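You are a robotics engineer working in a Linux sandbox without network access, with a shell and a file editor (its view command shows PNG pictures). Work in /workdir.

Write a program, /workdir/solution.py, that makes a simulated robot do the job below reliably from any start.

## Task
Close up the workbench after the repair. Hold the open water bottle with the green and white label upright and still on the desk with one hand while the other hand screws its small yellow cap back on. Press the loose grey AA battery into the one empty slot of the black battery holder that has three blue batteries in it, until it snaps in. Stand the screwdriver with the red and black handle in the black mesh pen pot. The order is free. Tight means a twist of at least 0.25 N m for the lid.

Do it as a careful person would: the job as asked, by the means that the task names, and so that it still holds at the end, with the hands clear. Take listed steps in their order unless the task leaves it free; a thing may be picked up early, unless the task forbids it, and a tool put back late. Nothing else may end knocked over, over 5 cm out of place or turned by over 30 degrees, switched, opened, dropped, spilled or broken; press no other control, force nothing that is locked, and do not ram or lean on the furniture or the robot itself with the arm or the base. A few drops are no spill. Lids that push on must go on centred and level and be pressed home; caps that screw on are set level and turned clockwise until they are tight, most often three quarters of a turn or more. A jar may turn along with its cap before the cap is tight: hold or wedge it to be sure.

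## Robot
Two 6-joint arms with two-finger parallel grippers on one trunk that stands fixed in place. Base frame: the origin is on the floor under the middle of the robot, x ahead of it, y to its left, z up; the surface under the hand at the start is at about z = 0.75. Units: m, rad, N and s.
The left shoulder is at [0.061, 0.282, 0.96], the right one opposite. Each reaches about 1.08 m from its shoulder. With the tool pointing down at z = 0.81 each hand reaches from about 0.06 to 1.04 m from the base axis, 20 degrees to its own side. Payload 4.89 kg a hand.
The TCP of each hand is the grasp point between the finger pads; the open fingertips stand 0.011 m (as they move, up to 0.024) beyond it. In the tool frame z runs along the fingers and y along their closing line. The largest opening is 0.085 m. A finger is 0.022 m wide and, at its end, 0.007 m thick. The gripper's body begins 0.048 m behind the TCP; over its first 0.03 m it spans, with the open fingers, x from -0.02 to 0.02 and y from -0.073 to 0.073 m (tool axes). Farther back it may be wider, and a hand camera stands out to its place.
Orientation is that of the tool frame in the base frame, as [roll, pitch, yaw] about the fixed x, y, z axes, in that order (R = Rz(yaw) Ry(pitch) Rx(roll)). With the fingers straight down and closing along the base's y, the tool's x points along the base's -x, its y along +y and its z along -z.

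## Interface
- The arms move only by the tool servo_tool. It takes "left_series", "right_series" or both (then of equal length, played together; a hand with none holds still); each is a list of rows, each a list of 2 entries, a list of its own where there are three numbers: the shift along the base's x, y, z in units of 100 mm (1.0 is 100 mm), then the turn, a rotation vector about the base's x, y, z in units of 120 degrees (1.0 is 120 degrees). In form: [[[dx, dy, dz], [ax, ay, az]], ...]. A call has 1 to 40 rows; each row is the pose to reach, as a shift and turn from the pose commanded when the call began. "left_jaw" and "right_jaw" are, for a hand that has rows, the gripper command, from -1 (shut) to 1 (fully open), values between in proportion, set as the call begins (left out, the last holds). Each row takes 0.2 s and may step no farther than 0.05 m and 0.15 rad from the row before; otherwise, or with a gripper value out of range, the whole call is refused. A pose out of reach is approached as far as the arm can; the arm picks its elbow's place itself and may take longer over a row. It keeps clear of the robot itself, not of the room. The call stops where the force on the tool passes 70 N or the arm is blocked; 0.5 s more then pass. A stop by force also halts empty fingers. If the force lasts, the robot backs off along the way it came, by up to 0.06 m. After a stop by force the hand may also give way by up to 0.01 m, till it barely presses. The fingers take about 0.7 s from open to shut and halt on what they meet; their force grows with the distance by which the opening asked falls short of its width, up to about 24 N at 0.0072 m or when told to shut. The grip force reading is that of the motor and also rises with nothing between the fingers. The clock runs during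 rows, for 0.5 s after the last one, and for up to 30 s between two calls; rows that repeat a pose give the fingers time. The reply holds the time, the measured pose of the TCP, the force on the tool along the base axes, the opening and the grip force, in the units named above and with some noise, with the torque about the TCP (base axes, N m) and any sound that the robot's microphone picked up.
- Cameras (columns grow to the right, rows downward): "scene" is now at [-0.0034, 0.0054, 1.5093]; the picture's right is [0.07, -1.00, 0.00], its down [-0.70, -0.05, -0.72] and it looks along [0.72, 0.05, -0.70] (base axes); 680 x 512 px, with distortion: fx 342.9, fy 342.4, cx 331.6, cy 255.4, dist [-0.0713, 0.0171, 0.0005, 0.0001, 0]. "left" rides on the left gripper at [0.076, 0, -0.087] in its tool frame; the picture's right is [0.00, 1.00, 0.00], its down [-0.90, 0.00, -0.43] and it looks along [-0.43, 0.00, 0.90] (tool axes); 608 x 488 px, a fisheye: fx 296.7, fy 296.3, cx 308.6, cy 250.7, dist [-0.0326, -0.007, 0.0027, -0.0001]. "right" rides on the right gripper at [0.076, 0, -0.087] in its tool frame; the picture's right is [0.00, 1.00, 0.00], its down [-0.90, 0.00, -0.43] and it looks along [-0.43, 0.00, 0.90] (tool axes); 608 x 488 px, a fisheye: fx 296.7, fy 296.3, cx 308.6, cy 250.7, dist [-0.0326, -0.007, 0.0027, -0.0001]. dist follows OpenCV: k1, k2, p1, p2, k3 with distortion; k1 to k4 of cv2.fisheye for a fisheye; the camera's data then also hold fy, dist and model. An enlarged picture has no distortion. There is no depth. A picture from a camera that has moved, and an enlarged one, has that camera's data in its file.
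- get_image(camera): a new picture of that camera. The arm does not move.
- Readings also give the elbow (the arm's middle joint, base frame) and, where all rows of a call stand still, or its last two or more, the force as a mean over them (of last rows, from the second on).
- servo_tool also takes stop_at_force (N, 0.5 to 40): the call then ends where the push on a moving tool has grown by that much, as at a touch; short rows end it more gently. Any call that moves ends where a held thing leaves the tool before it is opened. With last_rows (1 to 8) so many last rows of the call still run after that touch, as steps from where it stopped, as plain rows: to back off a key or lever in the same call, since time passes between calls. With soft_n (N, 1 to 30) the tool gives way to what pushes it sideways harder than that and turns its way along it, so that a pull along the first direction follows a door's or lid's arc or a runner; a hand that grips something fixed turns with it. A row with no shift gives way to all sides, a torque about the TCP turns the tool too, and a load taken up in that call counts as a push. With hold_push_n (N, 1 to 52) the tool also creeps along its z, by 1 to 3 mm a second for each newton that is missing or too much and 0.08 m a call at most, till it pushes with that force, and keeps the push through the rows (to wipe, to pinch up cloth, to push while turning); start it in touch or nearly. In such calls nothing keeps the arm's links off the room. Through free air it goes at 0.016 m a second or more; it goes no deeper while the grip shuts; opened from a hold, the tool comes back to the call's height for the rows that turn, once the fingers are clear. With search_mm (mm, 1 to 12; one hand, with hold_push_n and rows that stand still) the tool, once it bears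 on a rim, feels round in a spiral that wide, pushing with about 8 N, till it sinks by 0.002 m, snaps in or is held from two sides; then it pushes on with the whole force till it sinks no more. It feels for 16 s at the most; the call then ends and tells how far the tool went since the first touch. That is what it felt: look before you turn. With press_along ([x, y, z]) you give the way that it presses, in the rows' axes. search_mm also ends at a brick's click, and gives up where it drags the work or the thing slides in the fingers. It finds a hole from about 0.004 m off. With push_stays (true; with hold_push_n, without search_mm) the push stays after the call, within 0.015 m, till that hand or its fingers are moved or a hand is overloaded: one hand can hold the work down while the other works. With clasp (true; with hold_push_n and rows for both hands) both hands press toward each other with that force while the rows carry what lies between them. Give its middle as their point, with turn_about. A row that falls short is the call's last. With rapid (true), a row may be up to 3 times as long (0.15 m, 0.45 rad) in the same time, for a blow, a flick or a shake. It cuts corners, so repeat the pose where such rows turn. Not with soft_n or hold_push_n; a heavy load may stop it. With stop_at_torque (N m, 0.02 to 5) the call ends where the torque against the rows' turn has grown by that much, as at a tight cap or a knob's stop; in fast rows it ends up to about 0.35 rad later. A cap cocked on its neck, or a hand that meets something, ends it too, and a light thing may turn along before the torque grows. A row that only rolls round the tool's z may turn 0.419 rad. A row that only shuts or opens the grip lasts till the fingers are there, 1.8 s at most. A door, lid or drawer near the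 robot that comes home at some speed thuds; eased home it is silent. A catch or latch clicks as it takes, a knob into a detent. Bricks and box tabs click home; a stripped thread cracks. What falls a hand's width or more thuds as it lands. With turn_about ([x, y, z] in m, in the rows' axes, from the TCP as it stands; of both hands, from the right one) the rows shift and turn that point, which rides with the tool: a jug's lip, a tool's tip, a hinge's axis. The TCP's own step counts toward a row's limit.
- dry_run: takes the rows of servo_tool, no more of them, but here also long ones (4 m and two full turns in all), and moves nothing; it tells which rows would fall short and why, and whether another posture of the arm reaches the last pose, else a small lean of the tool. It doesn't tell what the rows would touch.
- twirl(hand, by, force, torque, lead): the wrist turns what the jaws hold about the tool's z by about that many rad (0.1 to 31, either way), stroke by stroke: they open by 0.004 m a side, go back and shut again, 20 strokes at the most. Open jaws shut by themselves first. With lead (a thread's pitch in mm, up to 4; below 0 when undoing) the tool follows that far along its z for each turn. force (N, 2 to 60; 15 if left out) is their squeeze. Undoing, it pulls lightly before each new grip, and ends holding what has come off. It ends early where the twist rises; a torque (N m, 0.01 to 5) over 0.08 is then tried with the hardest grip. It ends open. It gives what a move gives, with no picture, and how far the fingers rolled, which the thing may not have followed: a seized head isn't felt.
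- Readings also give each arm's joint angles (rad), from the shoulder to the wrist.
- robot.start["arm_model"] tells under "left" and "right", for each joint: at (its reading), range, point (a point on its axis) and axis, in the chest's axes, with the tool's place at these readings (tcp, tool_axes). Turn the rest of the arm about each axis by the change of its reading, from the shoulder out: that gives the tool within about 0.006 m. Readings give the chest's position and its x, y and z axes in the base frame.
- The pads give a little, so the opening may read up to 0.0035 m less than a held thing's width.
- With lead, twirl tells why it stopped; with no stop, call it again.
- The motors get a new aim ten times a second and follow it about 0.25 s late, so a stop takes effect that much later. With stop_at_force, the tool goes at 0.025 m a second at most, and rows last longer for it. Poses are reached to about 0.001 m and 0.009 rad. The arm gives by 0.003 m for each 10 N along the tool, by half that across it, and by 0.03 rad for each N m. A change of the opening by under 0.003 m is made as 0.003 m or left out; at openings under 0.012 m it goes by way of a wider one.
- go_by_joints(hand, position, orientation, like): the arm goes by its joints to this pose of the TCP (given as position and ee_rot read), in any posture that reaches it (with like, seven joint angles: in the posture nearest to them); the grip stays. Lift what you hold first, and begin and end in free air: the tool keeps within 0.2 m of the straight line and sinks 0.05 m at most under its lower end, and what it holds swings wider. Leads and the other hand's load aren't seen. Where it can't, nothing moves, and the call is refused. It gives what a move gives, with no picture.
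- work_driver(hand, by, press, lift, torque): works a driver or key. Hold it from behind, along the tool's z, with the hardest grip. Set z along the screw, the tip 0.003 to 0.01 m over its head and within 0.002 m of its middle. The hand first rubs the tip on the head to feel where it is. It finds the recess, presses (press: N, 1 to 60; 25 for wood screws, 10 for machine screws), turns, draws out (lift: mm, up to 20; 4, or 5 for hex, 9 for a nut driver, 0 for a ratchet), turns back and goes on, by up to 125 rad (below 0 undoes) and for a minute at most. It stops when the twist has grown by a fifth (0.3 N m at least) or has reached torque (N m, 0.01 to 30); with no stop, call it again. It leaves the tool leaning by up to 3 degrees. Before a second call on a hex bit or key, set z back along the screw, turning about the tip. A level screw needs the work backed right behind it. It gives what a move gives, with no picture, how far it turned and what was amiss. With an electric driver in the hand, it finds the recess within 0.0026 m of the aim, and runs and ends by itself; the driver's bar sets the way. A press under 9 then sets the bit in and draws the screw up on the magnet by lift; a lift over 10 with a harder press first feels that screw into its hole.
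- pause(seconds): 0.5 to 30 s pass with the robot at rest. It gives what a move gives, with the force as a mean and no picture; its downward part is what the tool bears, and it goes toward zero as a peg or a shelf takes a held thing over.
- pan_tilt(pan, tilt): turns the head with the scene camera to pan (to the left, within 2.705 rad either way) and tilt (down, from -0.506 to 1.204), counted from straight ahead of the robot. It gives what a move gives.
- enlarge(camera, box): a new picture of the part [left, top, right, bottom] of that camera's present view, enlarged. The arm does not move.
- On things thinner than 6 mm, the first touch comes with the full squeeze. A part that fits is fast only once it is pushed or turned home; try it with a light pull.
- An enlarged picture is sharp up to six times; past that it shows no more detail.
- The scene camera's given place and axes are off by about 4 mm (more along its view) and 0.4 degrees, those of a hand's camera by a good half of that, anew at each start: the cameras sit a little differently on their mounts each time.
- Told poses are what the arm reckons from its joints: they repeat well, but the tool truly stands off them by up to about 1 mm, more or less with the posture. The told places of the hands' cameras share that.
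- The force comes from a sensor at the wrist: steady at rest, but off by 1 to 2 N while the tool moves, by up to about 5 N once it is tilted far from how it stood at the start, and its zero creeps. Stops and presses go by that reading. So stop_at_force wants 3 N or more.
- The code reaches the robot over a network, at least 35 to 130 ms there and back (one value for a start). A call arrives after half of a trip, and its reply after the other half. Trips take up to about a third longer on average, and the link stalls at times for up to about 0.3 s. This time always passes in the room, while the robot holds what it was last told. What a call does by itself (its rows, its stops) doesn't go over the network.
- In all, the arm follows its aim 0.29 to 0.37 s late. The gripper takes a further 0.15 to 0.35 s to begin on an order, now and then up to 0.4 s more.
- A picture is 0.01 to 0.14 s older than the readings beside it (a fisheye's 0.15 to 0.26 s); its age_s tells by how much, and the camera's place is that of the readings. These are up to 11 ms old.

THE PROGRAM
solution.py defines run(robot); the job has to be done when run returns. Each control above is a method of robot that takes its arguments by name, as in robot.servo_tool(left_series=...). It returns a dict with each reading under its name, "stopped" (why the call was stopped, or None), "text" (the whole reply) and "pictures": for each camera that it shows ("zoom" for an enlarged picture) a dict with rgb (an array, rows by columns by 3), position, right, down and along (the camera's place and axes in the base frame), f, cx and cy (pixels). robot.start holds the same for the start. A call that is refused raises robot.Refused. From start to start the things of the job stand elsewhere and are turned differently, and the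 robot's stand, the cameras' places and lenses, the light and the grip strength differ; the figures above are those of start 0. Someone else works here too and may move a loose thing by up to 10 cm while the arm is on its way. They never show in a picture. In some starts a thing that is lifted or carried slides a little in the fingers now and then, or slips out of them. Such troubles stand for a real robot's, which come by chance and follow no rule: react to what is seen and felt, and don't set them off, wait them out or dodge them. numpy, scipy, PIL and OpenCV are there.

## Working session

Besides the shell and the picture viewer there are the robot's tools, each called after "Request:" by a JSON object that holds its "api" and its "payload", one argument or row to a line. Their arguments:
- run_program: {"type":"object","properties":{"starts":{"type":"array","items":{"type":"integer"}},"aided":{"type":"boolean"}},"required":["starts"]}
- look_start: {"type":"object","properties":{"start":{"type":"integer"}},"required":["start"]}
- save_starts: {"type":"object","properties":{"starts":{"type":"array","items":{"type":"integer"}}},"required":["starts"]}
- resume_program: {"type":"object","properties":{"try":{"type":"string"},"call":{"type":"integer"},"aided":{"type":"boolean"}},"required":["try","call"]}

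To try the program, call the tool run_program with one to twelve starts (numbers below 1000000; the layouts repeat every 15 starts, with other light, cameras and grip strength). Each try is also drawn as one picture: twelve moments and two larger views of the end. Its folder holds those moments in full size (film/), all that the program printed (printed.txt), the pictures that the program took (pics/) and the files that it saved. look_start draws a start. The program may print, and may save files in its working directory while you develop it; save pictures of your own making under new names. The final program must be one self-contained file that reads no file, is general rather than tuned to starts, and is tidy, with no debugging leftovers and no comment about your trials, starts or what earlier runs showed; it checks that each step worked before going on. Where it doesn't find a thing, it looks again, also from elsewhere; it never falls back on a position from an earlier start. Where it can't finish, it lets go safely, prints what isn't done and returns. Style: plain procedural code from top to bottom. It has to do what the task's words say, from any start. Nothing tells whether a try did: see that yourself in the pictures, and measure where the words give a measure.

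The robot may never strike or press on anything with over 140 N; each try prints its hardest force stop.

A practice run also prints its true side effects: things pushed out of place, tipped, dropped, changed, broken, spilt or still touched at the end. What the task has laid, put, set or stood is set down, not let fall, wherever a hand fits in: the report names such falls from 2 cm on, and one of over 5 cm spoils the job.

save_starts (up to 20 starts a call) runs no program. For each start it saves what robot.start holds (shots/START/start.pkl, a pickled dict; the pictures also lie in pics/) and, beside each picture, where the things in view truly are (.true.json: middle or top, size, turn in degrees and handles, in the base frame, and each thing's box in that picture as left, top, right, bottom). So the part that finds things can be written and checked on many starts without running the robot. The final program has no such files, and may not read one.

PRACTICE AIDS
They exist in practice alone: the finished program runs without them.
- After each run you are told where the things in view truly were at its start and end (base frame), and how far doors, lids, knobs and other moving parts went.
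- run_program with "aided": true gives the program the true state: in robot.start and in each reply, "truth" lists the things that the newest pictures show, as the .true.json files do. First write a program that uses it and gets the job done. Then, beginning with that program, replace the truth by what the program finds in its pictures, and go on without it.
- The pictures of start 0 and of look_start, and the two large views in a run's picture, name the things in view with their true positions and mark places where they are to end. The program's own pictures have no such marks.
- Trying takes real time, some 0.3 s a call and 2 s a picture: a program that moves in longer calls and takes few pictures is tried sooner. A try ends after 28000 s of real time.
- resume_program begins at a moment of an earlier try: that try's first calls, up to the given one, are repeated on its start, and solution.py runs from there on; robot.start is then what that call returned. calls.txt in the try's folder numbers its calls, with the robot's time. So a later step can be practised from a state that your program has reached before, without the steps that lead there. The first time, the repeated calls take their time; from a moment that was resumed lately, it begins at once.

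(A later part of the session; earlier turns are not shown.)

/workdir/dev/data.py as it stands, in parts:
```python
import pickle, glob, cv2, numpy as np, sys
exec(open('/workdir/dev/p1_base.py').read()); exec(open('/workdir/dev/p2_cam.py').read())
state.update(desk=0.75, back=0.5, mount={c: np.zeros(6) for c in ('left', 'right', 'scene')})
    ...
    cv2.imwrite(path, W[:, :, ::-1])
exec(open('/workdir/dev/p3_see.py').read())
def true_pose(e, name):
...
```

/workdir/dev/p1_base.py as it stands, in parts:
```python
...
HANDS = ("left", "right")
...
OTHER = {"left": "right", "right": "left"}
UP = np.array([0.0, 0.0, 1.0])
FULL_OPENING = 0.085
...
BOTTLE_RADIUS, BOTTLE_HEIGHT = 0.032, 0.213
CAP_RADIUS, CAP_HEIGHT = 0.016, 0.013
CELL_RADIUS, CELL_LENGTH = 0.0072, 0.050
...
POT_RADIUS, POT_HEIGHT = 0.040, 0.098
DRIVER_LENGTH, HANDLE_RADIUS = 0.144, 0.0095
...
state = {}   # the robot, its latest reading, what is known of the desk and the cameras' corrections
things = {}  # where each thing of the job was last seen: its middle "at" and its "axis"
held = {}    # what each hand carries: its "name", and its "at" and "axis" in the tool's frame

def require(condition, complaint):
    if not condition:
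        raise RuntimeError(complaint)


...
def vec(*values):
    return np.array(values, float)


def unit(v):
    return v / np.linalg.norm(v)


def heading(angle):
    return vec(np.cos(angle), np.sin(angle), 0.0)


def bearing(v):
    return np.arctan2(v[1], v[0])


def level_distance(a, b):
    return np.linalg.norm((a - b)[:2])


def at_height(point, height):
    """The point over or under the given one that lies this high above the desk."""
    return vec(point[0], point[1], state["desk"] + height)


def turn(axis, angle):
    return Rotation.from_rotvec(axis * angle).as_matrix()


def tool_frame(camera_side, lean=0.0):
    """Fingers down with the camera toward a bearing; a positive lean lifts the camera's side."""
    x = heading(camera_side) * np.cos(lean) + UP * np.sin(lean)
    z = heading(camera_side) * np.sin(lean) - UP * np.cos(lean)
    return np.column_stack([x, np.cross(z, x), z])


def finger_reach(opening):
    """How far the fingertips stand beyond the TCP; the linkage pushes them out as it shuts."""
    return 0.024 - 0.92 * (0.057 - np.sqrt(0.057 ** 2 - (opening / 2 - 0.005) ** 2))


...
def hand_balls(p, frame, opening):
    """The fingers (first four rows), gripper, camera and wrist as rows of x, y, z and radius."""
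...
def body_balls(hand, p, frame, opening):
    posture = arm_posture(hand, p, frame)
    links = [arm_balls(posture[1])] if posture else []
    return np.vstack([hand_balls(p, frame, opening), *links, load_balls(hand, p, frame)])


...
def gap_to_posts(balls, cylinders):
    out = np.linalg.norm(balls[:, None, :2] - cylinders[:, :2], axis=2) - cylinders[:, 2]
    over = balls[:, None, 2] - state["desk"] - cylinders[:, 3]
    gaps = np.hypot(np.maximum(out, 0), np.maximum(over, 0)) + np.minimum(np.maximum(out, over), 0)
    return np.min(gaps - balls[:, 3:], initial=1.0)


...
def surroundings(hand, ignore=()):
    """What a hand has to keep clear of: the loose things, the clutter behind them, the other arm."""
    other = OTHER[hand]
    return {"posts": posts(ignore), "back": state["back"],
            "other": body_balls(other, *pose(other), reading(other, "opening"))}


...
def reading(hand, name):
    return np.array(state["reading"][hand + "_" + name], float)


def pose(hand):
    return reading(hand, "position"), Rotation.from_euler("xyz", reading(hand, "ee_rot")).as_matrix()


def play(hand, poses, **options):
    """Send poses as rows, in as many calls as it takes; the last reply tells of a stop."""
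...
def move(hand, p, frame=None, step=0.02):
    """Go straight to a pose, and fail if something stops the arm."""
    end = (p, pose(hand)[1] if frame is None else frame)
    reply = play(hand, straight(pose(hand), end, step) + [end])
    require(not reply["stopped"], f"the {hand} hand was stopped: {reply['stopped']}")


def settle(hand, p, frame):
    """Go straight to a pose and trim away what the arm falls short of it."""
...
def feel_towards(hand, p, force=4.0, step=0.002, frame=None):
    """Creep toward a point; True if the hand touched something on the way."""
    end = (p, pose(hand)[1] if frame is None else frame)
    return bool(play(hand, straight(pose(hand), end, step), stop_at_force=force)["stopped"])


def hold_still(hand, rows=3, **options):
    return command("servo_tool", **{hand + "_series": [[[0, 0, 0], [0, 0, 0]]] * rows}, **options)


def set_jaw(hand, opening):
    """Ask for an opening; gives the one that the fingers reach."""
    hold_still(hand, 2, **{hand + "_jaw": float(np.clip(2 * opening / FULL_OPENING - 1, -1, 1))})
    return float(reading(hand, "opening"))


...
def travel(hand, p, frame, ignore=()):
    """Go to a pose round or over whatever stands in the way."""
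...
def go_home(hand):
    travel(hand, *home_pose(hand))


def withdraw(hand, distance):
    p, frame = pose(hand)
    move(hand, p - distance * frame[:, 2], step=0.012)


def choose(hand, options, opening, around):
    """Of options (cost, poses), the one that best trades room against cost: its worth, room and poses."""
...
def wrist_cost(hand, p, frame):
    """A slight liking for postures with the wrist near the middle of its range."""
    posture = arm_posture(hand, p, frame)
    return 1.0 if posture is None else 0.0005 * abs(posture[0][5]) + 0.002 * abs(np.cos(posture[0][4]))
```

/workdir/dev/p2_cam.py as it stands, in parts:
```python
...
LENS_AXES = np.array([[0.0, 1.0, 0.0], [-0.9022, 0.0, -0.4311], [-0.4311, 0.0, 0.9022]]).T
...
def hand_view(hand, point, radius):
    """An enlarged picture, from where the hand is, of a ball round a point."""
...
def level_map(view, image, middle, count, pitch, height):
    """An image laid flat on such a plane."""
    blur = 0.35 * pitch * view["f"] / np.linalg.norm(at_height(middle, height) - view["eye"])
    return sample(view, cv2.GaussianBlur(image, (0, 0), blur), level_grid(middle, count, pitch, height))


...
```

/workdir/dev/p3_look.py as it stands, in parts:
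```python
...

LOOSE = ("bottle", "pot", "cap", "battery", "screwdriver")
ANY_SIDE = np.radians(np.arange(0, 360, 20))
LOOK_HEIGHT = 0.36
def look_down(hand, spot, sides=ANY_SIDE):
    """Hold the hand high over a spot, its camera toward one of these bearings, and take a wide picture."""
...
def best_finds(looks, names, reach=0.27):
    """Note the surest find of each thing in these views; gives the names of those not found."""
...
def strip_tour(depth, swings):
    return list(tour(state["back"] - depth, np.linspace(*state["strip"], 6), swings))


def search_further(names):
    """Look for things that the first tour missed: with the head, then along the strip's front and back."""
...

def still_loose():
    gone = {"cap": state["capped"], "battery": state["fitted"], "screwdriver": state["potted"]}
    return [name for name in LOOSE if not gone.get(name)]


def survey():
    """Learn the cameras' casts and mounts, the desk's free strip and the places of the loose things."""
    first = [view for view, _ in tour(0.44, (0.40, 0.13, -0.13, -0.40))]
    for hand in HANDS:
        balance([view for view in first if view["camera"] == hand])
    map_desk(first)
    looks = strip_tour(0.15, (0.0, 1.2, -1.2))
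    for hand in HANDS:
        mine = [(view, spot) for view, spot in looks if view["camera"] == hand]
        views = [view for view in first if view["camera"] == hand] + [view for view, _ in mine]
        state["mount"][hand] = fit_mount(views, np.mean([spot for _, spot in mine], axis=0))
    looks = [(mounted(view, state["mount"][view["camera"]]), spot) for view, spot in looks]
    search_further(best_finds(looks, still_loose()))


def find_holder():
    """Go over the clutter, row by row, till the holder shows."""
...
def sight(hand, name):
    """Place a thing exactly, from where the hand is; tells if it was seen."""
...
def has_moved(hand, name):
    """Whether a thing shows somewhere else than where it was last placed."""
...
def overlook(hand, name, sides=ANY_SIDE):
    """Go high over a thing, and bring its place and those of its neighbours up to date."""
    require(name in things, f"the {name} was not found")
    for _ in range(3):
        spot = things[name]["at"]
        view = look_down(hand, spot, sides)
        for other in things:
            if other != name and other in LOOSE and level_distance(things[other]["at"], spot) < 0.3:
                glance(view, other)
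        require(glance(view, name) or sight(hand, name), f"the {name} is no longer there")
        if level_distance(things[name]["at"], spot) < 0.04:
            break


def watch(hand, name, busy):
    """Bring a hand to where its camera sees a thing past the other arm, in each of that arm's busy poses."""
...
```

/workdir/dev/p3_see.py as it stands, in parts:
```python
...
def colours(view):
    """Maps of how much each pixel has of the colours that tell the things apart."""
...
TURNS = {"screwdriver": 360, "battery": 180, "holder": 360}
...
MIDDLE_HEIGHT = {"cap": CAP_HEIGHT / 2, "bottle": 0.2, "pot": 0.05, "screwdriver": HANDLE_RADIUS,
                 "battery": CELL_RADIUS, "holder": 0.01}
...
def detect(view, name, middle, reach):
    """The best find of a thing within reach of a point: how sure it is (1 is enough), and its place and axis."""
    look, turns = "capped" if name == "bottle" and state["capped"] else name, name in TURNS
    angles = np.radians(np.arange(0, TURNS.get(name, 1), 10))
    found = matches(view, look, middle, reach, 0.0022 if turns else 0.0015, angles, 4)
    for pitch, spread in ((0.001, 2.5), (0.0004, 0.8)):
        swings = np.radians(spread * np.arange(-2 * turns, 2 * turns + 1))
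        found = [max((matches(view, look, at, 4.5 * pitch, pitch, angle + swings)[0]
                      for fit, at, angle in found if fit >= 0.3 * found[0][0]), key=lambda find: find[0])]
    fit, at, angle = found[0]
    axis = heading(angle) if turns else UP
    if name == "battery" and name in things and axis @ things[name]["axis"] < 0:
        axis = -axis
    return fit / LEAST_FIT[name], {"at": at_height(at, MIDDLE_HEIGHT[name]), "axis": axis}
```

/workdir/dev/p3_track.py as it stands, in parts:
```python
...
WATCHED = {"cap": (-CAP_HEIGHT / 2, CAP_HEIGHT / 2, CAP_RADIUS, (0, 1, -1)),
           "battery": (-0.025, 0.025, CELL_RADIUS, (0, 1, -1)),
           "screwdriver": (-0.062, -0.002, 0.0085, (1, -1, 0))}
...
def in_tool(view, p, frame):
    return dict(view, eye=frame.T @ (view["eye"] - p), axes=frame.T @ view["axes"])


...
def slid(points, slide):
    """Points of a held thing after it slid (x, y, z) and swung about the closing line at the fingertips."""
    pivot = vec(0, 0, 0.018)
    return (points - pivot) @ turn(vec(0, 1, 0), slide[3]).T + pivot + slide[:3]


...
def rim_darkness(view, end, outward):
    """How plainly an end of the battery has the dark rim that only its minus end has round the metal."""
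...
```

```bash
cd /workdir && python - <<'E'
s=open('dev/p3_look.py').read()
a=s.index('def still_loose'); b=s.index('def survey')
s=s[:a]+s[b:]
s=s.replace('search_further(best_finds(looks, still_loose()))','search_further(best_finds(looks, loose))')
s=s.replace('LOOSE = ("bottle", "pot", "cap", "battery", "screwdriver")\n','')
s=s.replace('other in LOOSE and','other in loose and')
open('dev/p3_look.py','w').write(s)
s=open('dev/p1_base.py').read()
s=s.replace('''held = {}    # what''','''loose = []   # the things that still stand or lie free on the desk
held = {}    # what''')
open('dev/p1_base.py','w').write(s)
s=open('dev/p3_see.py').read()
s=s.replace('name == "bottle" and state["capped"]','name == "bottle" and "cap" not in loose').replace('angles = np.radians(np.arange(0, TURNS','angles = -np.radians(np.arange(0, TURNS')
open('dev/p3_see.py','w').write(s)
E
cat > dev/p4_jobs.py <<'E'


# ---------------------------------------------------------------- taking, carrying and putting down

WIDTH = {"cap": 2 * CAP_RADIUS, "battery": 2 * CELL_RADIUS, "screwdriver": 0.021}


def in_fingers(p, frame, thing):
    """A thing's middle and axis in the tool's frame, once the fingers have centred it."""
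    between = vec(1, 0, 1)
    return {"at": frame.T @ (thing["at"] - p) * between, "axis": unit(frame.T @ thing["axis"] * between)}


def carried(hand):
    """The middle and axis of what a hand carries, in the base frame."""
    p, frame = pose(hand)
    return {"at": p + frame @ held[hand]["at"], "axis": frame @ held[hand]["axis"]}


def pose_for(thing, at, axis, closing):
    """The tool's pose that brings a thing in the fingers to a place and axis, the fingers closing along a line."""
    closing, y = unit(closing - axis * (axis @ closing)), vec(0, 1, 0)
    frame = (np.column_stack([axis, closing, np.cross(axis, closing)])
             @ np.array([thing["axis"], y, np.cross(thing["axis"], y)]))
    return at - frame @ thing["at"], frame


def level_pose(thing, at, axis):
    """The same for a long thing that is to lie level, with the fingers pointing down."""
    return min((pose_for(thing, at, axis, sign * np.cross(UP, axis)) for sign in (1, -1)), key=lambda place: place[1][2, 2])


def tip_height(hand):
    """How high the lowest corner of the fingertips is over the desk."""
    p, frame = pose(hand)
    return p[2] + finger_reach(reading(hand, "opening")) * frame[2, 2] - 0.011 * abs(frame[2, 0]) - state["desk"]


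def holds(hand, name):
    return abs(reading(hand, "opening") - WIDTH[name]) < 0.005 and reading(hand, "grip_force") > 8


def close_view(hand, name, thing):
    p, frame = pose(hand)
    middle = thing["at"] + np.mean(WATCHED[name][:2]) * thing["axis"]
    return in_tool(hand_view(hand, p + frame @ middle, 0.04), p, frame)


def grip(hand, name, thing):
    """Shut the fingers on a thing and note how it looks between them."""
    set_jaw(hand, 0.0)
    require(holds(hand, name), f"the fingers missed the {name}")
    first = in_fingers(*pose(hand), thing)
    held[hand] = dict(first, name=name, first=first, view=close_view(hand, name, first))
    things.pop(name, None)


def follow(hand):
    """Make sure that a hand still has its thing, and measure how far that has slid since it was gripped."""
    name, first = held[hand]["name"], held[hand]["first"]
    require(holds(hand, name), f"the {name} slipped out")
    slide, agreement = slide_between(held[hand]["view"], close_view(hand, name, first), name, first)
    require(agreement > 0.45, f"the {name} has shifted too far in the fingers")
    held[hand].update(at=slid(first["at"], slide), axis=turn(vec(0, 1, 0), slide[3]) @ first["axis"])


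def let_go(hand, play_room):
    """Open the fingers, first barely so that the thing settles between them."""
    width = WIDTH[held.pop(hand)["name"]]
    set_jaw(hand, width + 0.004)
    set_jaw(hand, width + play_room)


def grasp_options(hand, name):
    """Ways to take a thing off the desk, each with the poses that lead in."""
    thing = things[name]
    point = thing["at"]
    if name == "cap":
        ways = [(side, lean, 0.0005 * abs(lean)) for side in ANY_SIDE for lean in (0, 10, -10, 20, -20, 30)]
    elif name == "battery":
        ways = [(bearing(sign * thing["axis"]), lean, 0.008 * (sign > 0 or lean > 0) + 0.0003 * abs(lean))
                for sign in (-1, 1) for lean in (0, -12, 12, 30, 40, 50, 60)]
    else:
        point = point - 0.050 * thing["axis"]
        ways = [(bearing(thing["axis"]), lean, 0.0004 * abs(40 - lean)) for lean in (50, 40, 30, 15, 0)]
        ways += [(bearing(-thing["axis"]), lean, 0.0004 * (45 + lean)) for lean in (-25, -15, 0)]
    options = []
    for side, lean, cost in ways:
        for roll in (0.0, 0.2, -0.2) if name == "screwdriver" else (0.0,):
            frame = turn(heading(side), roll) @ tool_frame(side, np.radians(lean))
            corner = 0.011 * abs(frame[2, 0]) + (WIDTH[name] / 2 + 0.014) * abs(frame[2, 1])
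            depth = (point[2] - state["desk"] - 0.0025 - corner) / -frame[2, 2]
            p = point + frame[:, 2] * (depth - finger_reach(WIDTH[name]))
            poses = [(p - frame[:, 2] * back, frame) for back in (0.0, 0.04, 0.08)]
            options.append((cost + 0.08 * abs(roll) + wrist_cost(hand, p, frame), poses))
    return options


def plan_grasp(hand, name):
    """The best grasp; a thing that lies right at the clutter has itself shown that there is room there."""
    around = surroundings(hand, ignore=[name])
    around["back"] = max(around["back"], things[name]["at"][0] + 0.05)
    return choose(hand, grasp_options(hand, name), WIDTH[name] + 0.02, around)


def pick_up(hand, name):
    """Take a thing off the desk, looking at it again on the way down, and lift it a little."""
    set_jaw(hand, WIDTH[name] + 0.02)
    overlook(hand, name)
    _, room, poses = plan_grasp(hand, name)
    require(room > 0, f"there is no room to take the {name}")
    travel(hand, *poses[-1])
    planned, wanted = things[name]["at"], in_fingers(*poses[0], things[name])
    for back in (0.025, 0.015):
        require(sight(hand, name) and level_distance(things[name]["at"], planned) < 0.012, f"the {name} has moved")
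        p, frame = pose_for(wanted, things[name]["at"], things[name]["axis"], poses[0][1][:, 1])
        settle(hand, p - back * frame[:, 2], frame)
    if feel_towards(hand, p, force=6.0, step=0.005):
        require(np.linalg.norm(pose(hand)[0] - p) < 0.005, f"the fingers met something beside the {name}")
        withdraw(hand, 0.002)
    grip(hand, name, things[name])
    move(hand, pose(hand)[0] + 0.025 * UP, step=0.008)
    follow(hand)


def put_down(hand):
    """Lay what a hand carries on the nearest open stretch of desk where it can be taken again."""
    name, here = held[hand]["name"], carried(hand)
    around, options = surroundings(hand), []
    spots = [spot for spot in state["bare"] if gap_to_posts(np.array([[*spot, 0.0]]), around["posts"]) > 0.05]
    for spot in sorted(spots, key=lambda spot: level_distance(spot, here["at"]))[:40]:
        at = at_height(spot, MIDDLE_HEIGHT[name])
        for way in map(heading, np.radians(np.arange(0, 360, 45))):
            p, frame = pose_for(held[hand], at, UP, way) if name == "cap" else level_pose(held[hand], at, way)
            poses = [(p, frame), (p - 0.05 * frame[:, 2], frame), (p + 0.04 * UP, frame)]
            if name == "battery":
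                poses.insert(1, (at + 0.02 * UP, tool_frame(bearing(-way))))
            cost = 0.02 * level_distance(spot, here["at"]) + 0.001 * (1 - frame[:, 1] @ pose(hand)[1][:, 1])
            options.append((cost + wrist_cost(hand, p, frame), poses))
    _, room, poses = choose(hand, options, WIDTH[name] + 0.02, around)
    require(room > 0, f"there is no room to put the {name} down")
    travel(hand, *poses[-1])
    require(feel_towards(hand, poses[0][0] - 0.015 * UP), "the desk was not felt")
    laid = carried(hand)
    things[name] = {"at": at_height(laid["at"], MIDDLE_HEIGHT[name]),
                    "axis": UP if name == "cap" else heading(bearing(laid["axis"]))}
    let_go(hand, 0.016)
    withdraw(hand, 0.05)


def touch_top(hand, spot, height, frame):
    """Come down with the fingers shut on a top that should be about this high; gives its height."""
    set_jaw(hand, 0.0)
    p = at_height(spot, height + finger_reach(0.0))
    settle(hand, p + 0.012 * UP, frame)
    feel_towards(hand, p - 0.012 * UP, step=0.001)
    return tip_height(hand)


# ---------------------------------------------------------------- the bottle's cap

LOOSE_CAP_TOP = BOTTLE_HEIGHT + CAP_HEIGHT / 2
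TIGHT = 0.34  # N m at the wrist: the twist asked for, and a margin


def plan_hold(hand):
    """The best way to take the bottle from the side, under the hand that will turn the cap."""
    bottle, options = things["bottle"]["at"], []
    for side in np.radians(np.arange(0, 360, 10)):
        for dip in np.radians([14, 21, 28]):
            for camera_up in (False, True):
                frame = tool_frame(side, np.pi / 2 - dip) * (1 if camera_up else vec(-1, -1, 1))
                p = at_height(bottle, 0.11) - 0.003 * heading(side)
                poses = [(p - back * heading(side), frame) for back in (0.0, 0.04, 0.075)]
                poses.append((poses[-1][0] + 0.12 * UP, frame))
                options.append((wrist_cost(hand, p, frame) + 0.005 * dip * (1 + camera_up), poses))
    around = surroundings(hand, ignore=["bottle", "cap"])
    capping = [body_balls(OTHER[hand], at_height(bottle, BOTTLE_HEIGHT + 0.015), tool_frame(side), 0.04)
               for side in np.radians(np.arange(0, 360, 45))]
    around["other"] = np.vstack([balls[4:23] for balls in capping] + [capping[0]])
    return choose(hand, options, FULL_OPENING, around)


def hold_bottle(hand):
    """Close a hand round the bottle while the other hand's camera watches that it stays where it was."""
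    require(sight(OTHER[hand], "bottle"), "the bottle is no longer there")
    _, room, poses = plan_hold(hand)
    require(room > 0, "there is no room to hold the bottle")
    watch(OTHER[hand], "bottle", poses)
    set_jaw(hand, FULL_OPENING)
    for place in (poses[3], poses[2]):
        travel(hand, *place)
        require(not has_moved(OTHER[hand], "bottle"), "the bottle has moved")
    state["steady"] = hand
    require(not feel_towards(hand, poses[0][0], step=0.005), "the hand met something beside the bottle")
    settle(hand, *poses[0])
    set_jaw(hand, 2 * BOTTLE_RADIUS + 0.003)
    require(set_jaw(hand, 2 * BOTTLE_RADIUS - 0.011) > 2 * BOTTLE_RADIUS - 0.008, "the fingers missed the bottle")


def let_go_of_bottle():
    hand, state["steady"] = state["steady"], None
    set_jaw(hand, max(2 * BOTTLE_RADIUS + 0.003, reading(hand, "opening")))
    set_jaw(hand, FULL_OPENING)
    p, frame = pose(hand)
    move(hand, p - 0.075 * heading(bearing(frame[:, 2])), step=0.01)


def over_neck(hand):
    """Bring the hand upright over the held bottle and place the neck exactly."""
    options = []
    for frame in map(tool_frame, ANY_SIDE):
        poses = [(at_height(things["bottle"]["at"], BOTTLE_HEIGHT + up), frame) for up in (0.02, 0.085)]
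        options.append((wrist_cost(hand, *poses[0]), poses))
    _, room, poses = choose(hand, options, WIDTH["cap"] + 0.016, surroundings(hand, ignore=["bottle"]))
    require(room > 0, "there is no room over the bottle")
    travel(hand, *poses[1])
    require(sight(hand, "bottle"), "the bottle's neck was not seen")
    return at_height(things["bottle"]["at"], BOTTLE_HEIGHT), poses[1][1]


def set_cap_on(hand):
    """Set the cap level on the neck, feeling round for it if it comes down on the rim."""
    for _ in range(3):
        neck, upright = over_neck(hand)
        for up in (0.025, 0.012):
            follow(hand)
            p, frame = pose_for(held[hand], neck, UP, upright[:, 1])
            settle(hand, p + up * UP, frame)
        require(feel_towards(hand, p - 0.007 * UP, step=0.001), "the bottle's neck was not felt")
        follow(hand)
        if carried(hand)["at"][2] - neck[2] > 0.003:
            hold_still(hand, hold_push_n=6, search_mm=5, press_along=[0, 0, -1])
            follow(hand)
        if carried(hand)["at"][2] - neck[2] < 0.003:
            let_go(hand, 0.012)
            loose.remove("cap")
            move(hand, pose(hand)[0] + 0.035 * UP)
            return neck, upright
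        move(hand, pose(hand)[0] + 0.03 * UP, step=0.008)
    require(False, "the cap would not sit on the neck")


def straddle_cap(hand, neck):
    """From a touch on the cap's top, open the fingers and lower them to its sides."""
    frame = tool_frame(bearing(pose(hand)[1][:, 0]))
    top = tip_height(hand)
    move(hand, pose(hand)[0] + 0.004 * UP)
    set_jaw(hand, WIDTH["cap"] + 0.012)
    settle(hand, at_height(neck, top - 0.0105 + finger_reach(WIDTH["cap"])), frame)


def tighten(hand):
    """Turn the cap on by small steps till the wrist feels that it is tight; tells if it got there."""
    rest = reading(hand, "torque")[2]
    set_jaw(hand, 0.0)
    for _ in range(30):
        if reading(hand, "torque")[2] - rest >= TIGHT:
            return True
        p, frame = pose(hand)
        play(hand, [(p, turn(UP, -0.012) @ frame)] * 3)
    return False


def screw_cap_down(hand, neck, frame):
    """Screw the cap tight and check that it went down the thread; one that did not is taken off again."""
    before = touch_top(hand, neck, LOOSE_CAP_TOP, frame)
    if before < LOOSE_CAP_TOP - 0.008:
        loose.append("cap")
        require(False, "the cap is not on the bottle")
    straddle_cap(hand, neck)
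    for _ in range(3):
        command("twirl", hand=hand, by=7.0, force=12, torque=0.08, lead=3.0)
        tight = tighten(hand)
        set_jaw(hand, WIDTH["cap"] + 0.012)
        if tight:
            break
    withdraw(hand, 0.025)
    after = touch_top(hand, neck, LOOSE_CAP_TOP, tool_frame(bearing(pose(hand)[1][:, 0])))
    if tight and (before - after > 0.0015 or after < LOOSE_CAP_TOP - 0.002):
        return withdraw(hand, 0.05)
    straddle_cap(hand, neck)
    command("twirl", hand=hand, by=-9.0, force=20, lead=-3.0)
    grip(hand, "cap", {"at": pose(hand)[0] - (finger_reach(WIDTH["cap"]) - 0.004) * UP, "axis": UP})
    if feel_towards(hand, pose(hand)[0] + 0.02 * UP, force=6.0):
        let_go(hand, 0.012)
    else:
        loose.append("cap")
    require(False, "the cap did not screw down")


def cap_bottle():
    require("bottle" in things, "the bottle was not found")
    steady = "left" if plan_hold("left")[0] > plan_hold("right")[0] - 0.008 else "right"
    hand = OTHER[steady]
    if "cap" in loose:
        pick_up(hand, "cap")
    overlook(hand, "bottle")
    hold_bottle(steady)
    screw_cap_down(hand, *(set_cap_on(hand) if "cap" in loose else over_neck(hand)))


# ---------------------------------------------------------------- the battery

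CELL_TOP = 0.019  # where the fingertips meet the batteries that are home in the holder


def take_battery(hand):
    """Take the battery with the fingers upright and its minus end toward the camera; else lay it down to try anew."""
    other_end = 1.0
    for _ in range(4):
        pick_up(hand, "battery")
        upright = pose(hand)[1][2, 0] < 0.1
        if upright:
            battery = carried(hand)
            near = np.sign(held[hand]["axis"][0])
            end = battery["at"] + near * battery["axis"] * CELL_LENGTH / 2
            rim = rim_darkness(hand_view(hand, end, 0.02), end, near * battery["axis"])
            minus = rim > min(0.25, other_end + 0.08)
            for record in (held[hand], held[hand]["first"]):
                record["axis"] = record["axis"] * (-near if minus else near)
            if minus:
                return
            other_end = rim
        put_down(hand)
    require(False, "the battery's ends could not be told apart")


def lay_in_slot(hand):
    """Lower the battery into the slot, shifting it lengthwise if it comes down on an end wall."""
    overlook(hand, "holder", [bearing(-things["holder"]["axis"])])
    for shift in (0.0, 0.0025, -0.0025, 0.0):
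        follow(hand)
        slot = things["holder"]
        move(hand, *level_pose(held[hand], at_height(slot["at"], 0.07) + 0.035 * slot["axis"], slot["axis"]))
        require(sight(hand, "holder") and level_distance(things["holder"]["at"], slot["at"]) < 0.012,
                "the holder has moved")
        slot = things["holder"]
        for height in (0.045, 0.034):
            follow(hand)
            p, frame = level_pose(held[hand], at_height(slot["at"], height) + shift * slot["axis"], slot["axis"])
            settle(hand, p, frame)
        require(feel_towards(hand, p - 0.022 * UP, step=0.001), "the holder was not felt")
        if min(tip_height(hand) - CELL_TOP, carried(hand)["at"][2] - state["desk"] - 0.0235) < 0.0018:
            break
        if shift or slot is not things["holder"]:
            pass
    move(hand, pose(hand)[0] + 0.001 * UP)
    let_go(hand, 0.008)
    loose.remove("battery")
    move(hand, pose(hand)[0] + 0.03 * UP)


def press_home(hand):
    """Press the battery till it snaps in; one that lies askew is taken out again."""
    slot = things["holder"]
    frame = tool_frame(bearing(-slot["axis"]))
    top = touch_top(hand, slot["at"], CELL_TOP + 0.005, frame)
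    for force in (16, 26, 36):
        if CELL_TOP + 0.002 < top < CELL_TOP + 0.008:
            hold_still(hand, 10, hold_push_n=force)
            top = tip_height(hand)
    withdraw(hand, 0.012)
    if abs(top - CELL_TOP) <= 0.002:
        return
    loose.append("battery")
    require(top > CELL_TOP, "the battery is not in the slot")
    set_jaw(hand, WIDTH["battery"] + 0.016)
    feel_towards(hand, at_height(slot["at"], CELL_TOP + finger_reach(WIDTH["battery"])), step=0.001)
    withdraw(hand, 0.0015)
    grip(hand, "battery", {"at": at_height(slot["at"], top - CELL_RADIUS), "axis": slot["axis"]})
    require(False, "the battery lay askew in the slot")


def fit_battery():
    if "holder" not in things:
        find_holder()
    hand = "left" if things["holder"]["at"][1] > 0 else "right"
    if "battery" in loose:
        take_battery(hand)
        lay_in_slot(hand)
    else:
        look_down(hand, things["holder"]["at"], [bearing(-things["holder"]["axis"])])
    press_home(hand)


# ---------------------------------------------------------------- the screwdriver


def plan_pot(hand, thing):
    """The best way to lower a screwdriver, held like this, tip first and leaning a little into the pot."""
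    floor, options = at_height(things["pot"]["at"], 0.004), []
    rim = np.array([[floor[0], floor[1], POT_RADIUS, POT_HEIGHT]])
    for side in np.radians(np.arange(0, 360, 45)):
        axis = -(UP * np.cos(0.22) + heading(side) * np.sin(0.22))
        for closing in map(heading, ANY_SIDE):
            p, frame = pose_for(thing, floor - axis * DRIVER_LENGTH / 2, axis, closing)
            poses = [(p, frame), (p + 0.06 * UP, frame), (p - 0.05 * frame[:, 2], frame), (p + 0.125 * UP, frame)]
            if gap_to_posts(hand_balls(p, frame, 0.045), rim) > 0.004:
                options.append((wrist_cost(hand, p, frame) + 0.01 * (1 + frame[2, 2]), poses))
    return choose(hand, options, 0.045, surroundings(hand, ignore=["screwdriver", "pot"]))


def screwdriver_worth(hand):
    """How well a hand could both take the screwdriver and stand it in the pot."""
    worth, _, poses = plan_grasp(hand, "screwdriver")
    return min(worth, plan_pot(hand, in_fingers(*poses[0], things["screwdriver"]))[0])


def red_over_pot(hand):
    """Whether the hand's camera sees the screwdriver's red handle over the pot's rim."""
    middle = at_height(things["pot"]["at"], POT_HEIGHT)
    view = hand_view(hand, middle, 0.07)
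    red = [level_map(view, colours(view)["red"], middle, 55, 0.001, height) for height in np.arange(0.085, 0.125, 0.004)]
    return np.nan_to_num(red).max() > 0.5


def stand_screwdriver():
    require("screwdriver" in things and "pot" in things, "the screwdriver or the pot was not found")
    hand = "left" if screwdriver_worth("left") > screwdriver_worth("right") + 0.005 else "right"
    pick_up(hand, "screwdriver")
    overlook(hand, "pot")
    follow(hand)
    _, room, poses = plan_pot(hand, held[hand])
    require(room > 0, "there is no room at the pot")
    watch(OTHER[hand], "pot", poses)
    travel(hand, *poses[-1])
    p, frame = poses[0]
    middle, axis = p + frame @ held[hand]["at"], frame @ held[hand]["axis"]
    follow(hand)
    p, frame = pose_for(held[hand], middle, axis, frame[:, 1])
    settle(hand, p + 0.12 * UP, frame)
    require(not has_moved(OTHER[hand], "pot"), "the pot has moved")
    touched = feel_towards(hand, p - 0.015 * UP, step=0.005)
    require(touched and pose(hand)[0][2] - p[2] < 0.012, "the screwdriver did not reach the pot's floor")
    require(not has_moved(OTHER[hand], "pot"), "the pot has moved")
    let_go(hand, 0.025)
    state["potted"] = True
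    withdraw(hand, 0.06)
    require(red_over_pot(hand) or red_over_pot(OTHER[hand]), "the screwdriver was not seen in the pot")
    loose.remove("screwdriver")


# ---------------------------------------------------------------- the whole job


def clear_hand(hand):
    """Let go of the bottle or put down what the hand still carries, and take the hand out of the way."""
    if hand == state["steady"]:
        let_go_of_bottle()
        return go_home(hand)
    if hand in held and not holds(hand, held[hand]["name"]):
        del held[hand]
    if hand not in held and reading(hand, "opening") > 0.003 and reading(hand, "grip_force") > 8:
        set_jaw(hand, reading(hand, "opening") + 0.012)
    p, frame = pose(hand)
    if p[2] < state["desk"] + 0.26 and frame[2, 2] < -0.1:
        move(hand, at_height(p, 0.28), step=0.015)
    if hand in held:
        put_down(hand)
    go_home(hand)


def clear_hands():
    """Clear both hands, the one at the bottle last, and each once more if it was hindered."""
    waiting = sorted(HANDS, key=lambda hand: hand == state["steady"])
    for hand in waiting * 2:
        try:
            if hand in waiting:
                clear_hand(hand)
                waiting.remove(hand)
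        except (RuntimeError, state["robot"].Refused) as trouble:
            print(f"While clearing the hands: {trouble}.")


def run(robot):
    state.update(robot=robot, reading=robot.start, desk=0.75, back=0.45, steady=None, potted=False,
                 mount={hand: np.zeros(6) for hand in HANDS}, cast={camera: np.zeros(2) for camera in HANDS + ("scene",)})
    things.clear()
    held.clear()
    loose[:] = ["bottle", "pot", "cap", "battery", "screwdriver"]
    jobs = [("find the things", survey), ("cap the bottle", cap_bottle), ("fit the battery", fit_battery),
            ("stand the screwdriver in the pot", stand_screwdriver)]
    tries, upset = dict.fromkeys([words for words, _ in jobs], 0), False
    clear_hands()
    while jobs and tries[jobs[0][0]] < 5:
        words, job = jobs.pop(0)
        tries[words] += 1
        try:
            if upset and job is not survey:
                search_further(best_finds(strip_tour(0.15, (0.0,)), loose))
            job()
            upset = False
        except (RuntimeError, robot.Refused) as trouble:
            print(f"Could not yet {words}: {trouble}.")
            jobs.insert(0 if job is survey else len(jobs), (words, job))
            upset = True
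        clear_hands()
    for words, _ in jobs:
        print(f"Not done: {words}.")
E
python - <<'E'
s=open('/workdir/dev/p4_jobs.py').read()
s=s.replace('''        if shift or slot is not things["holder"]:
            pass
''','')
open('/workdir/dev/p4_jobs.py','w').write(s)
E
cat > dev/shadow.py <<'E'


# ---- development only: logs against the truth, never used for control
import pickle, builtins, time, sys, traceback
LOG = []
def dev(*a):
    with open('dev.txt', 'a') as f:
        builtins.print('%6.1f' % state['reading']['time_s'], *a, file=f)
def print(*a):
    dev('SAY', *a); builtins.print('%.0f' % state['reading']['time_s'], *a)
NAMES = {'bottle': 'water bottle', 'cap': 'lid', 'pot': 'pen pot', 'screwdriver': 'cross-head screwdriver', 'battery': 'AA battery', 'holder': "spare holder's second slot"}
TRUE = {}
def mm(v): return np.round(np.asarray(v) * 1000, 1)
_command = command
def command(name, **arguments):
    reply = _command(name, **arguments)
    if 'truth' in reply and reply.get('pictures'):
        state['truth'] = reply['truth']
        for key, full in NAMES.items():
            ts = [t for t in reply['truth'] if t['name'] == full]
            if key == 'battery':
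                ts = [t for t in ts if key not in TRUE and t['centre'][2] < 0.7585 and t['centre'][1] > 0 or key in TRUE and t['centre'][1] > -0.3]
            if ts:
                t = min(ts, key=lambda t: np.linalg.norm(np.array(t['centre']) - TRUE[key]['centre']) if key in TRUE else 0)
                if key in TRUE and key not in [h['name'] for h in held.values()] and np.linalg.norm(np.array(t['centre']) - TRUE[key]['centre']) > 0.006:
                    dev('TRUE MOVE', key, TRUE[key]['centre'], 'seen at %.0f' % TRUE[key]['t'], '->', t['centre'], t['yaw'], t['tilt'])
                TRUE[key] = dict(t, t=state['reading']['time_s'], n=state.get('n', 0) + 1)
        state['n'] = state.get('n', 0) + 1
    if 'left_position' in reply:
        notes = [l for l in reply['text'].split('\n') if not l.startswith(('left', 'right', 'chest', 'head', 'time_s'))]
        if notes or reply['stopped']:
            dev('   ', name, [n[:90] for n in notes])
    return reply
def fresh(name):
    return TRUE[name] if name in TRUE and TRUE[name]['n'] == state['n'] else None
_enlarged = enlarged
def enlarged(camera, middle, half):
    view = _enlarged(camera, middle, half)
    callers = [f.name for f in traceback.extract_stack()][::-1]
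    tag = [c for c in callers if c not in ('enlarged', 'hand_view', 'head_view', '_close_view')][0].strip('_<>')
    view['n'] = len(LOG)
    LOG.append(dict(tag=tag, callers=callers[:7], view={k: v for k, v in view.items() if k != 'rgb'}, truth=state.get('truth'), true={k: dict(v) for k, v in TRUE.items()},
                    poses={h: pose(h) for h in HANDS}, opening={h: float(reading(h, 'opening')) for h in HANDS}, time=state['reading']['time_s'], n=len(LOG), finds=[],
                    held={h: {k: v for k, v in x.items() if k != 'view'} for h, x in held.items()}))
    cv2.imwrite('v%03d_%s.png' % (len(LOG) - 1, tag), view['rgb'][:, :, ::-1])
    return view
_detect = detect
def detect(view, name, middle, reach):
    sure, thing = _detect(view, name, middle, reach)
    e = LOG[view['n']]; t = e['true'].get(name)
    e['finds'].append(dict(name=name, middle=middle, reach=reach, sure=sure, capped='cap' not in loose, **thing))
    if reach < 0.2 or sure > 0.9:
        err = mm((thing['at'] - t['centre'])[:2]) if t else None
        ang = (np.degrees(bearing(thing['axis'])) - t['yaw'] + 180 * (name == 'screwdriver') + 180) % 360 - 180 if t and name in TURNS else 0
        dev('find v%d' % view['n'], view['camera'][0], name, 'reach %.3f sure %.2f' % (reach, sure), 'err', err, '%.1f' % ang)
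    return sure, thing
_follow = follow
def follow(hand):
    _follow(hand)
    h = held[hand]; t = fresh(h['name']); c = carried(hand); p, fr = pose(hand)
    dev('follow v%d' % (len(LOG) - 1), h['name'], 'slid', mm(h['at'] - h['first']['at']), '%.1f deg q %.2f' % (np.degrees(state['slide'][0][3]), state['slide'][1]),
        'elev %.1f' % np.degrees(np.arcsin(c['axis'][2])), *(('err', mm(fr.T @ (c['at'] - t['centre'])), 'tilt', t['tilt'], 'at', t['centre']) if t else ()))
_slide_between = slide_between
def slide_between(*a):
    state['slide'] = _slide_between(*a)
    return state['slide']
def logged(name, show):
    inner = globals()[name]
    def outer(*a, **k):
        result = inner(*a, **k)
        dev(name, show(result, *a))
        return result
    outer.__name__ = name
    globals()[name] = outer
logged('fit_mount', lambda r, *a: (mm(LENS_AXES @ r[:3]), np.round(np.degrees(r[3:]), 2)))
logged('grain_matches', lambda r, *a: len(r))
logged('map_desk', lambda r, *a: (round(state['back'], 3), np.round(state['strip'], 2), len(state['bare']), {k: np.round(v, 2) for k, v in state['cast'].items()}))
logged('touch_top', lambda r, *a: mm(r))
logged('rim_darkness', lambda r, *a: round(r, 2))
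logged('red_over_pot', lambda r, *a: r)
logged('tighten', lambda r, h: (r, reading(h, 'torque'), reading(h, 'force')))
logged('feel_towards', lambda r, h, p: (r, mm(pose(h)[0] - p), 'tip', mm(tip_height(h)), 'held', mm(carried(h)['at'][2] - 0.75) if h in held else None))
logged('press_home', lambda r, h: mm(tip_height(h) - 0.012))
for _name in ('plan_grasp', 'plan_hold', 'plan_pot'):
    logged(_name, lambda r, h, *a: (h, 'room %.3f' % r[1], np.round(r[2][0][1][:, 2], 2) if r[2] else None, np.round(r[2][0][1][:, 0], 2) if r[2] else None))
for _name in ('survey', 'cap_bottle', 'fit_battery', 'stand_screwdriver', 'put_down'):
    logged(_name, lambda r, *a: 'DONE cpu %.0f' % time.process_time())
_run = run
def run(robot):
    try:
        _run(robot)
    finally:
        pickle.dump(dict(log=LOG, state={k: v for k, v in state.items() if k in ('mount', 'cast', 'back', 'strip', 'bare', 'desk')}), open('log.pkl', 'wb'))
E
cat > build.sh <<'E'
#!/bin/sh
cd /workdir
cat dev/p1_base.py dev/p2_cam.py dev/p3_see.py dev/p3_track.py dev/p3_look.py dev/p4_jobs.py > dev/core.py
if [ "$1" = final ]; then cp dev/core.py solution.py; else cat dev/core.py dev/shadow.py $2 > solution.py; fi
python -m py_compile solution.py && wc -l solution.py
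E
chmod +x build.sh; ./build.sh; python -m pyflakes dev/core.py 2>&1 | head
```

```text
1449 solution.py
python3.13: No module named pyflakes
```

Request:
{"api": "run_program", "payload": {
  "starts": [0],
  "aided": true
}}

```text
start 0: the program ran to its end; ended at 1084 s after 394 calls; force stops 0; side effects: stray cell on the floor; picture: runs/017_start0/film.png
truly, at the start (base frame, m): water bottle middle [0.572, 0.132, 0.856], turned -77.0 degrees; spare holder's second slot middle [0.922, 0.373, 0.76], turned 122.0 degrees; cross-head screwdriver middle [0.52, -0.352, 0.759], turned 107.0 degrees; pen pot middle [0.589, -0.075, 0.799], turned -18.0 degrees; jumper wire middle [0.715, 0.491, 0.83]; jumper wire middle [0.707, 0.507, 0.833]; near flywheel middle [0.725, 0.574, 0.9], turned to -0.0 degrees (shut 0.0, open 360.0); adapter cord middle [0.655, 0.234, 0.752]; AA battery middle [0.57, 0.23, 0.757], turned -90.0 degrees; lid middle [0.51, -0.01, 0.756], turned -90.0 degrees; target box middle [0.783, -0.12, 0.851], turned -90.0 degrees; hot glue stick middle [0.768, 0.312, 0.763], turned -16.0 degrees; hot glue stick middle [0.771, 0.323, 0.763], turned -16.0 degrees; hot glue stick middle [0.774, 0.335, 0.763], turned -16.0 degrees; jumper wire middle [0.746, 0.39, 0.762]; opened glue stick pack middle [0.775, 0.349, 0.76], turned -106.0 degrees
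truly, at the end (base frame, m): water bottle middle [0.572, 0.132, 0.856], turned -76.0 degrees; spare holder's second slot middle [0.922, 0.373, 0.76], turned 122.0 degrees; cross-head screwdriver middle [0.594, -0.074, 0.815], turned 39.0 degrees; pen pot middle [0.589, -0.075, 0.799], turned -18.0 degrees; lid middle [0.572, 0.132, 0.96], turned 93.0 degrees; near flywheel middle [0.725, 0.574, 0.9], turned to -0.0 degrees (shut 0.0, open 360.0); jumper wire middle [0.707, 0.507, 0.833]; jumper wire middle [0.715, 0.491, 0.83]
truly, parts that move: near flywheel turns from 0 (shut) to 360 (open) degrees: -0 at the start, -0 to -0 on the way, -0 at the end; test button slides from 0 (shut) to 2 (open) mm: -0 at the start, -0 to -0 on the way, -0 at the end; launcher turret turns from 0 (shut) to 30 (open) degrees: 0 at the start, 0 to 0 on the way, 0 at the end; far flywheel turns from 0 (shut) to 360 (open) degrees: -0 at the start, -0 to -0 on the way, -0 at the end; tester needle turns from 0 (shut) to 84 (open) degrees: 0 at the start, 0 to 0 on the way, 0 at the end
296 Could not yet fit the battery: the left hand cannot get over the desk there.
313 While clearing the hands: the desk was not felt.
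329 While clearing the hands: the desk was not felt.
495 The battery was not found.
581 While clearing the hands: the desk was not felt.
601 While clearing the hands: the desk was not felt.
603 Could not yet fit the battery: the battery was not found.
755 The battery was not found.
766 Could not yet fit the battery: the battery was not found.
912 The battery was not found.
924 Could not yet fit the battery: the battery was not found.
1070 The battery was not found.
1081 Could not yet fit the battery: the battery was not found.
1084 Not done: fit the battery.
```

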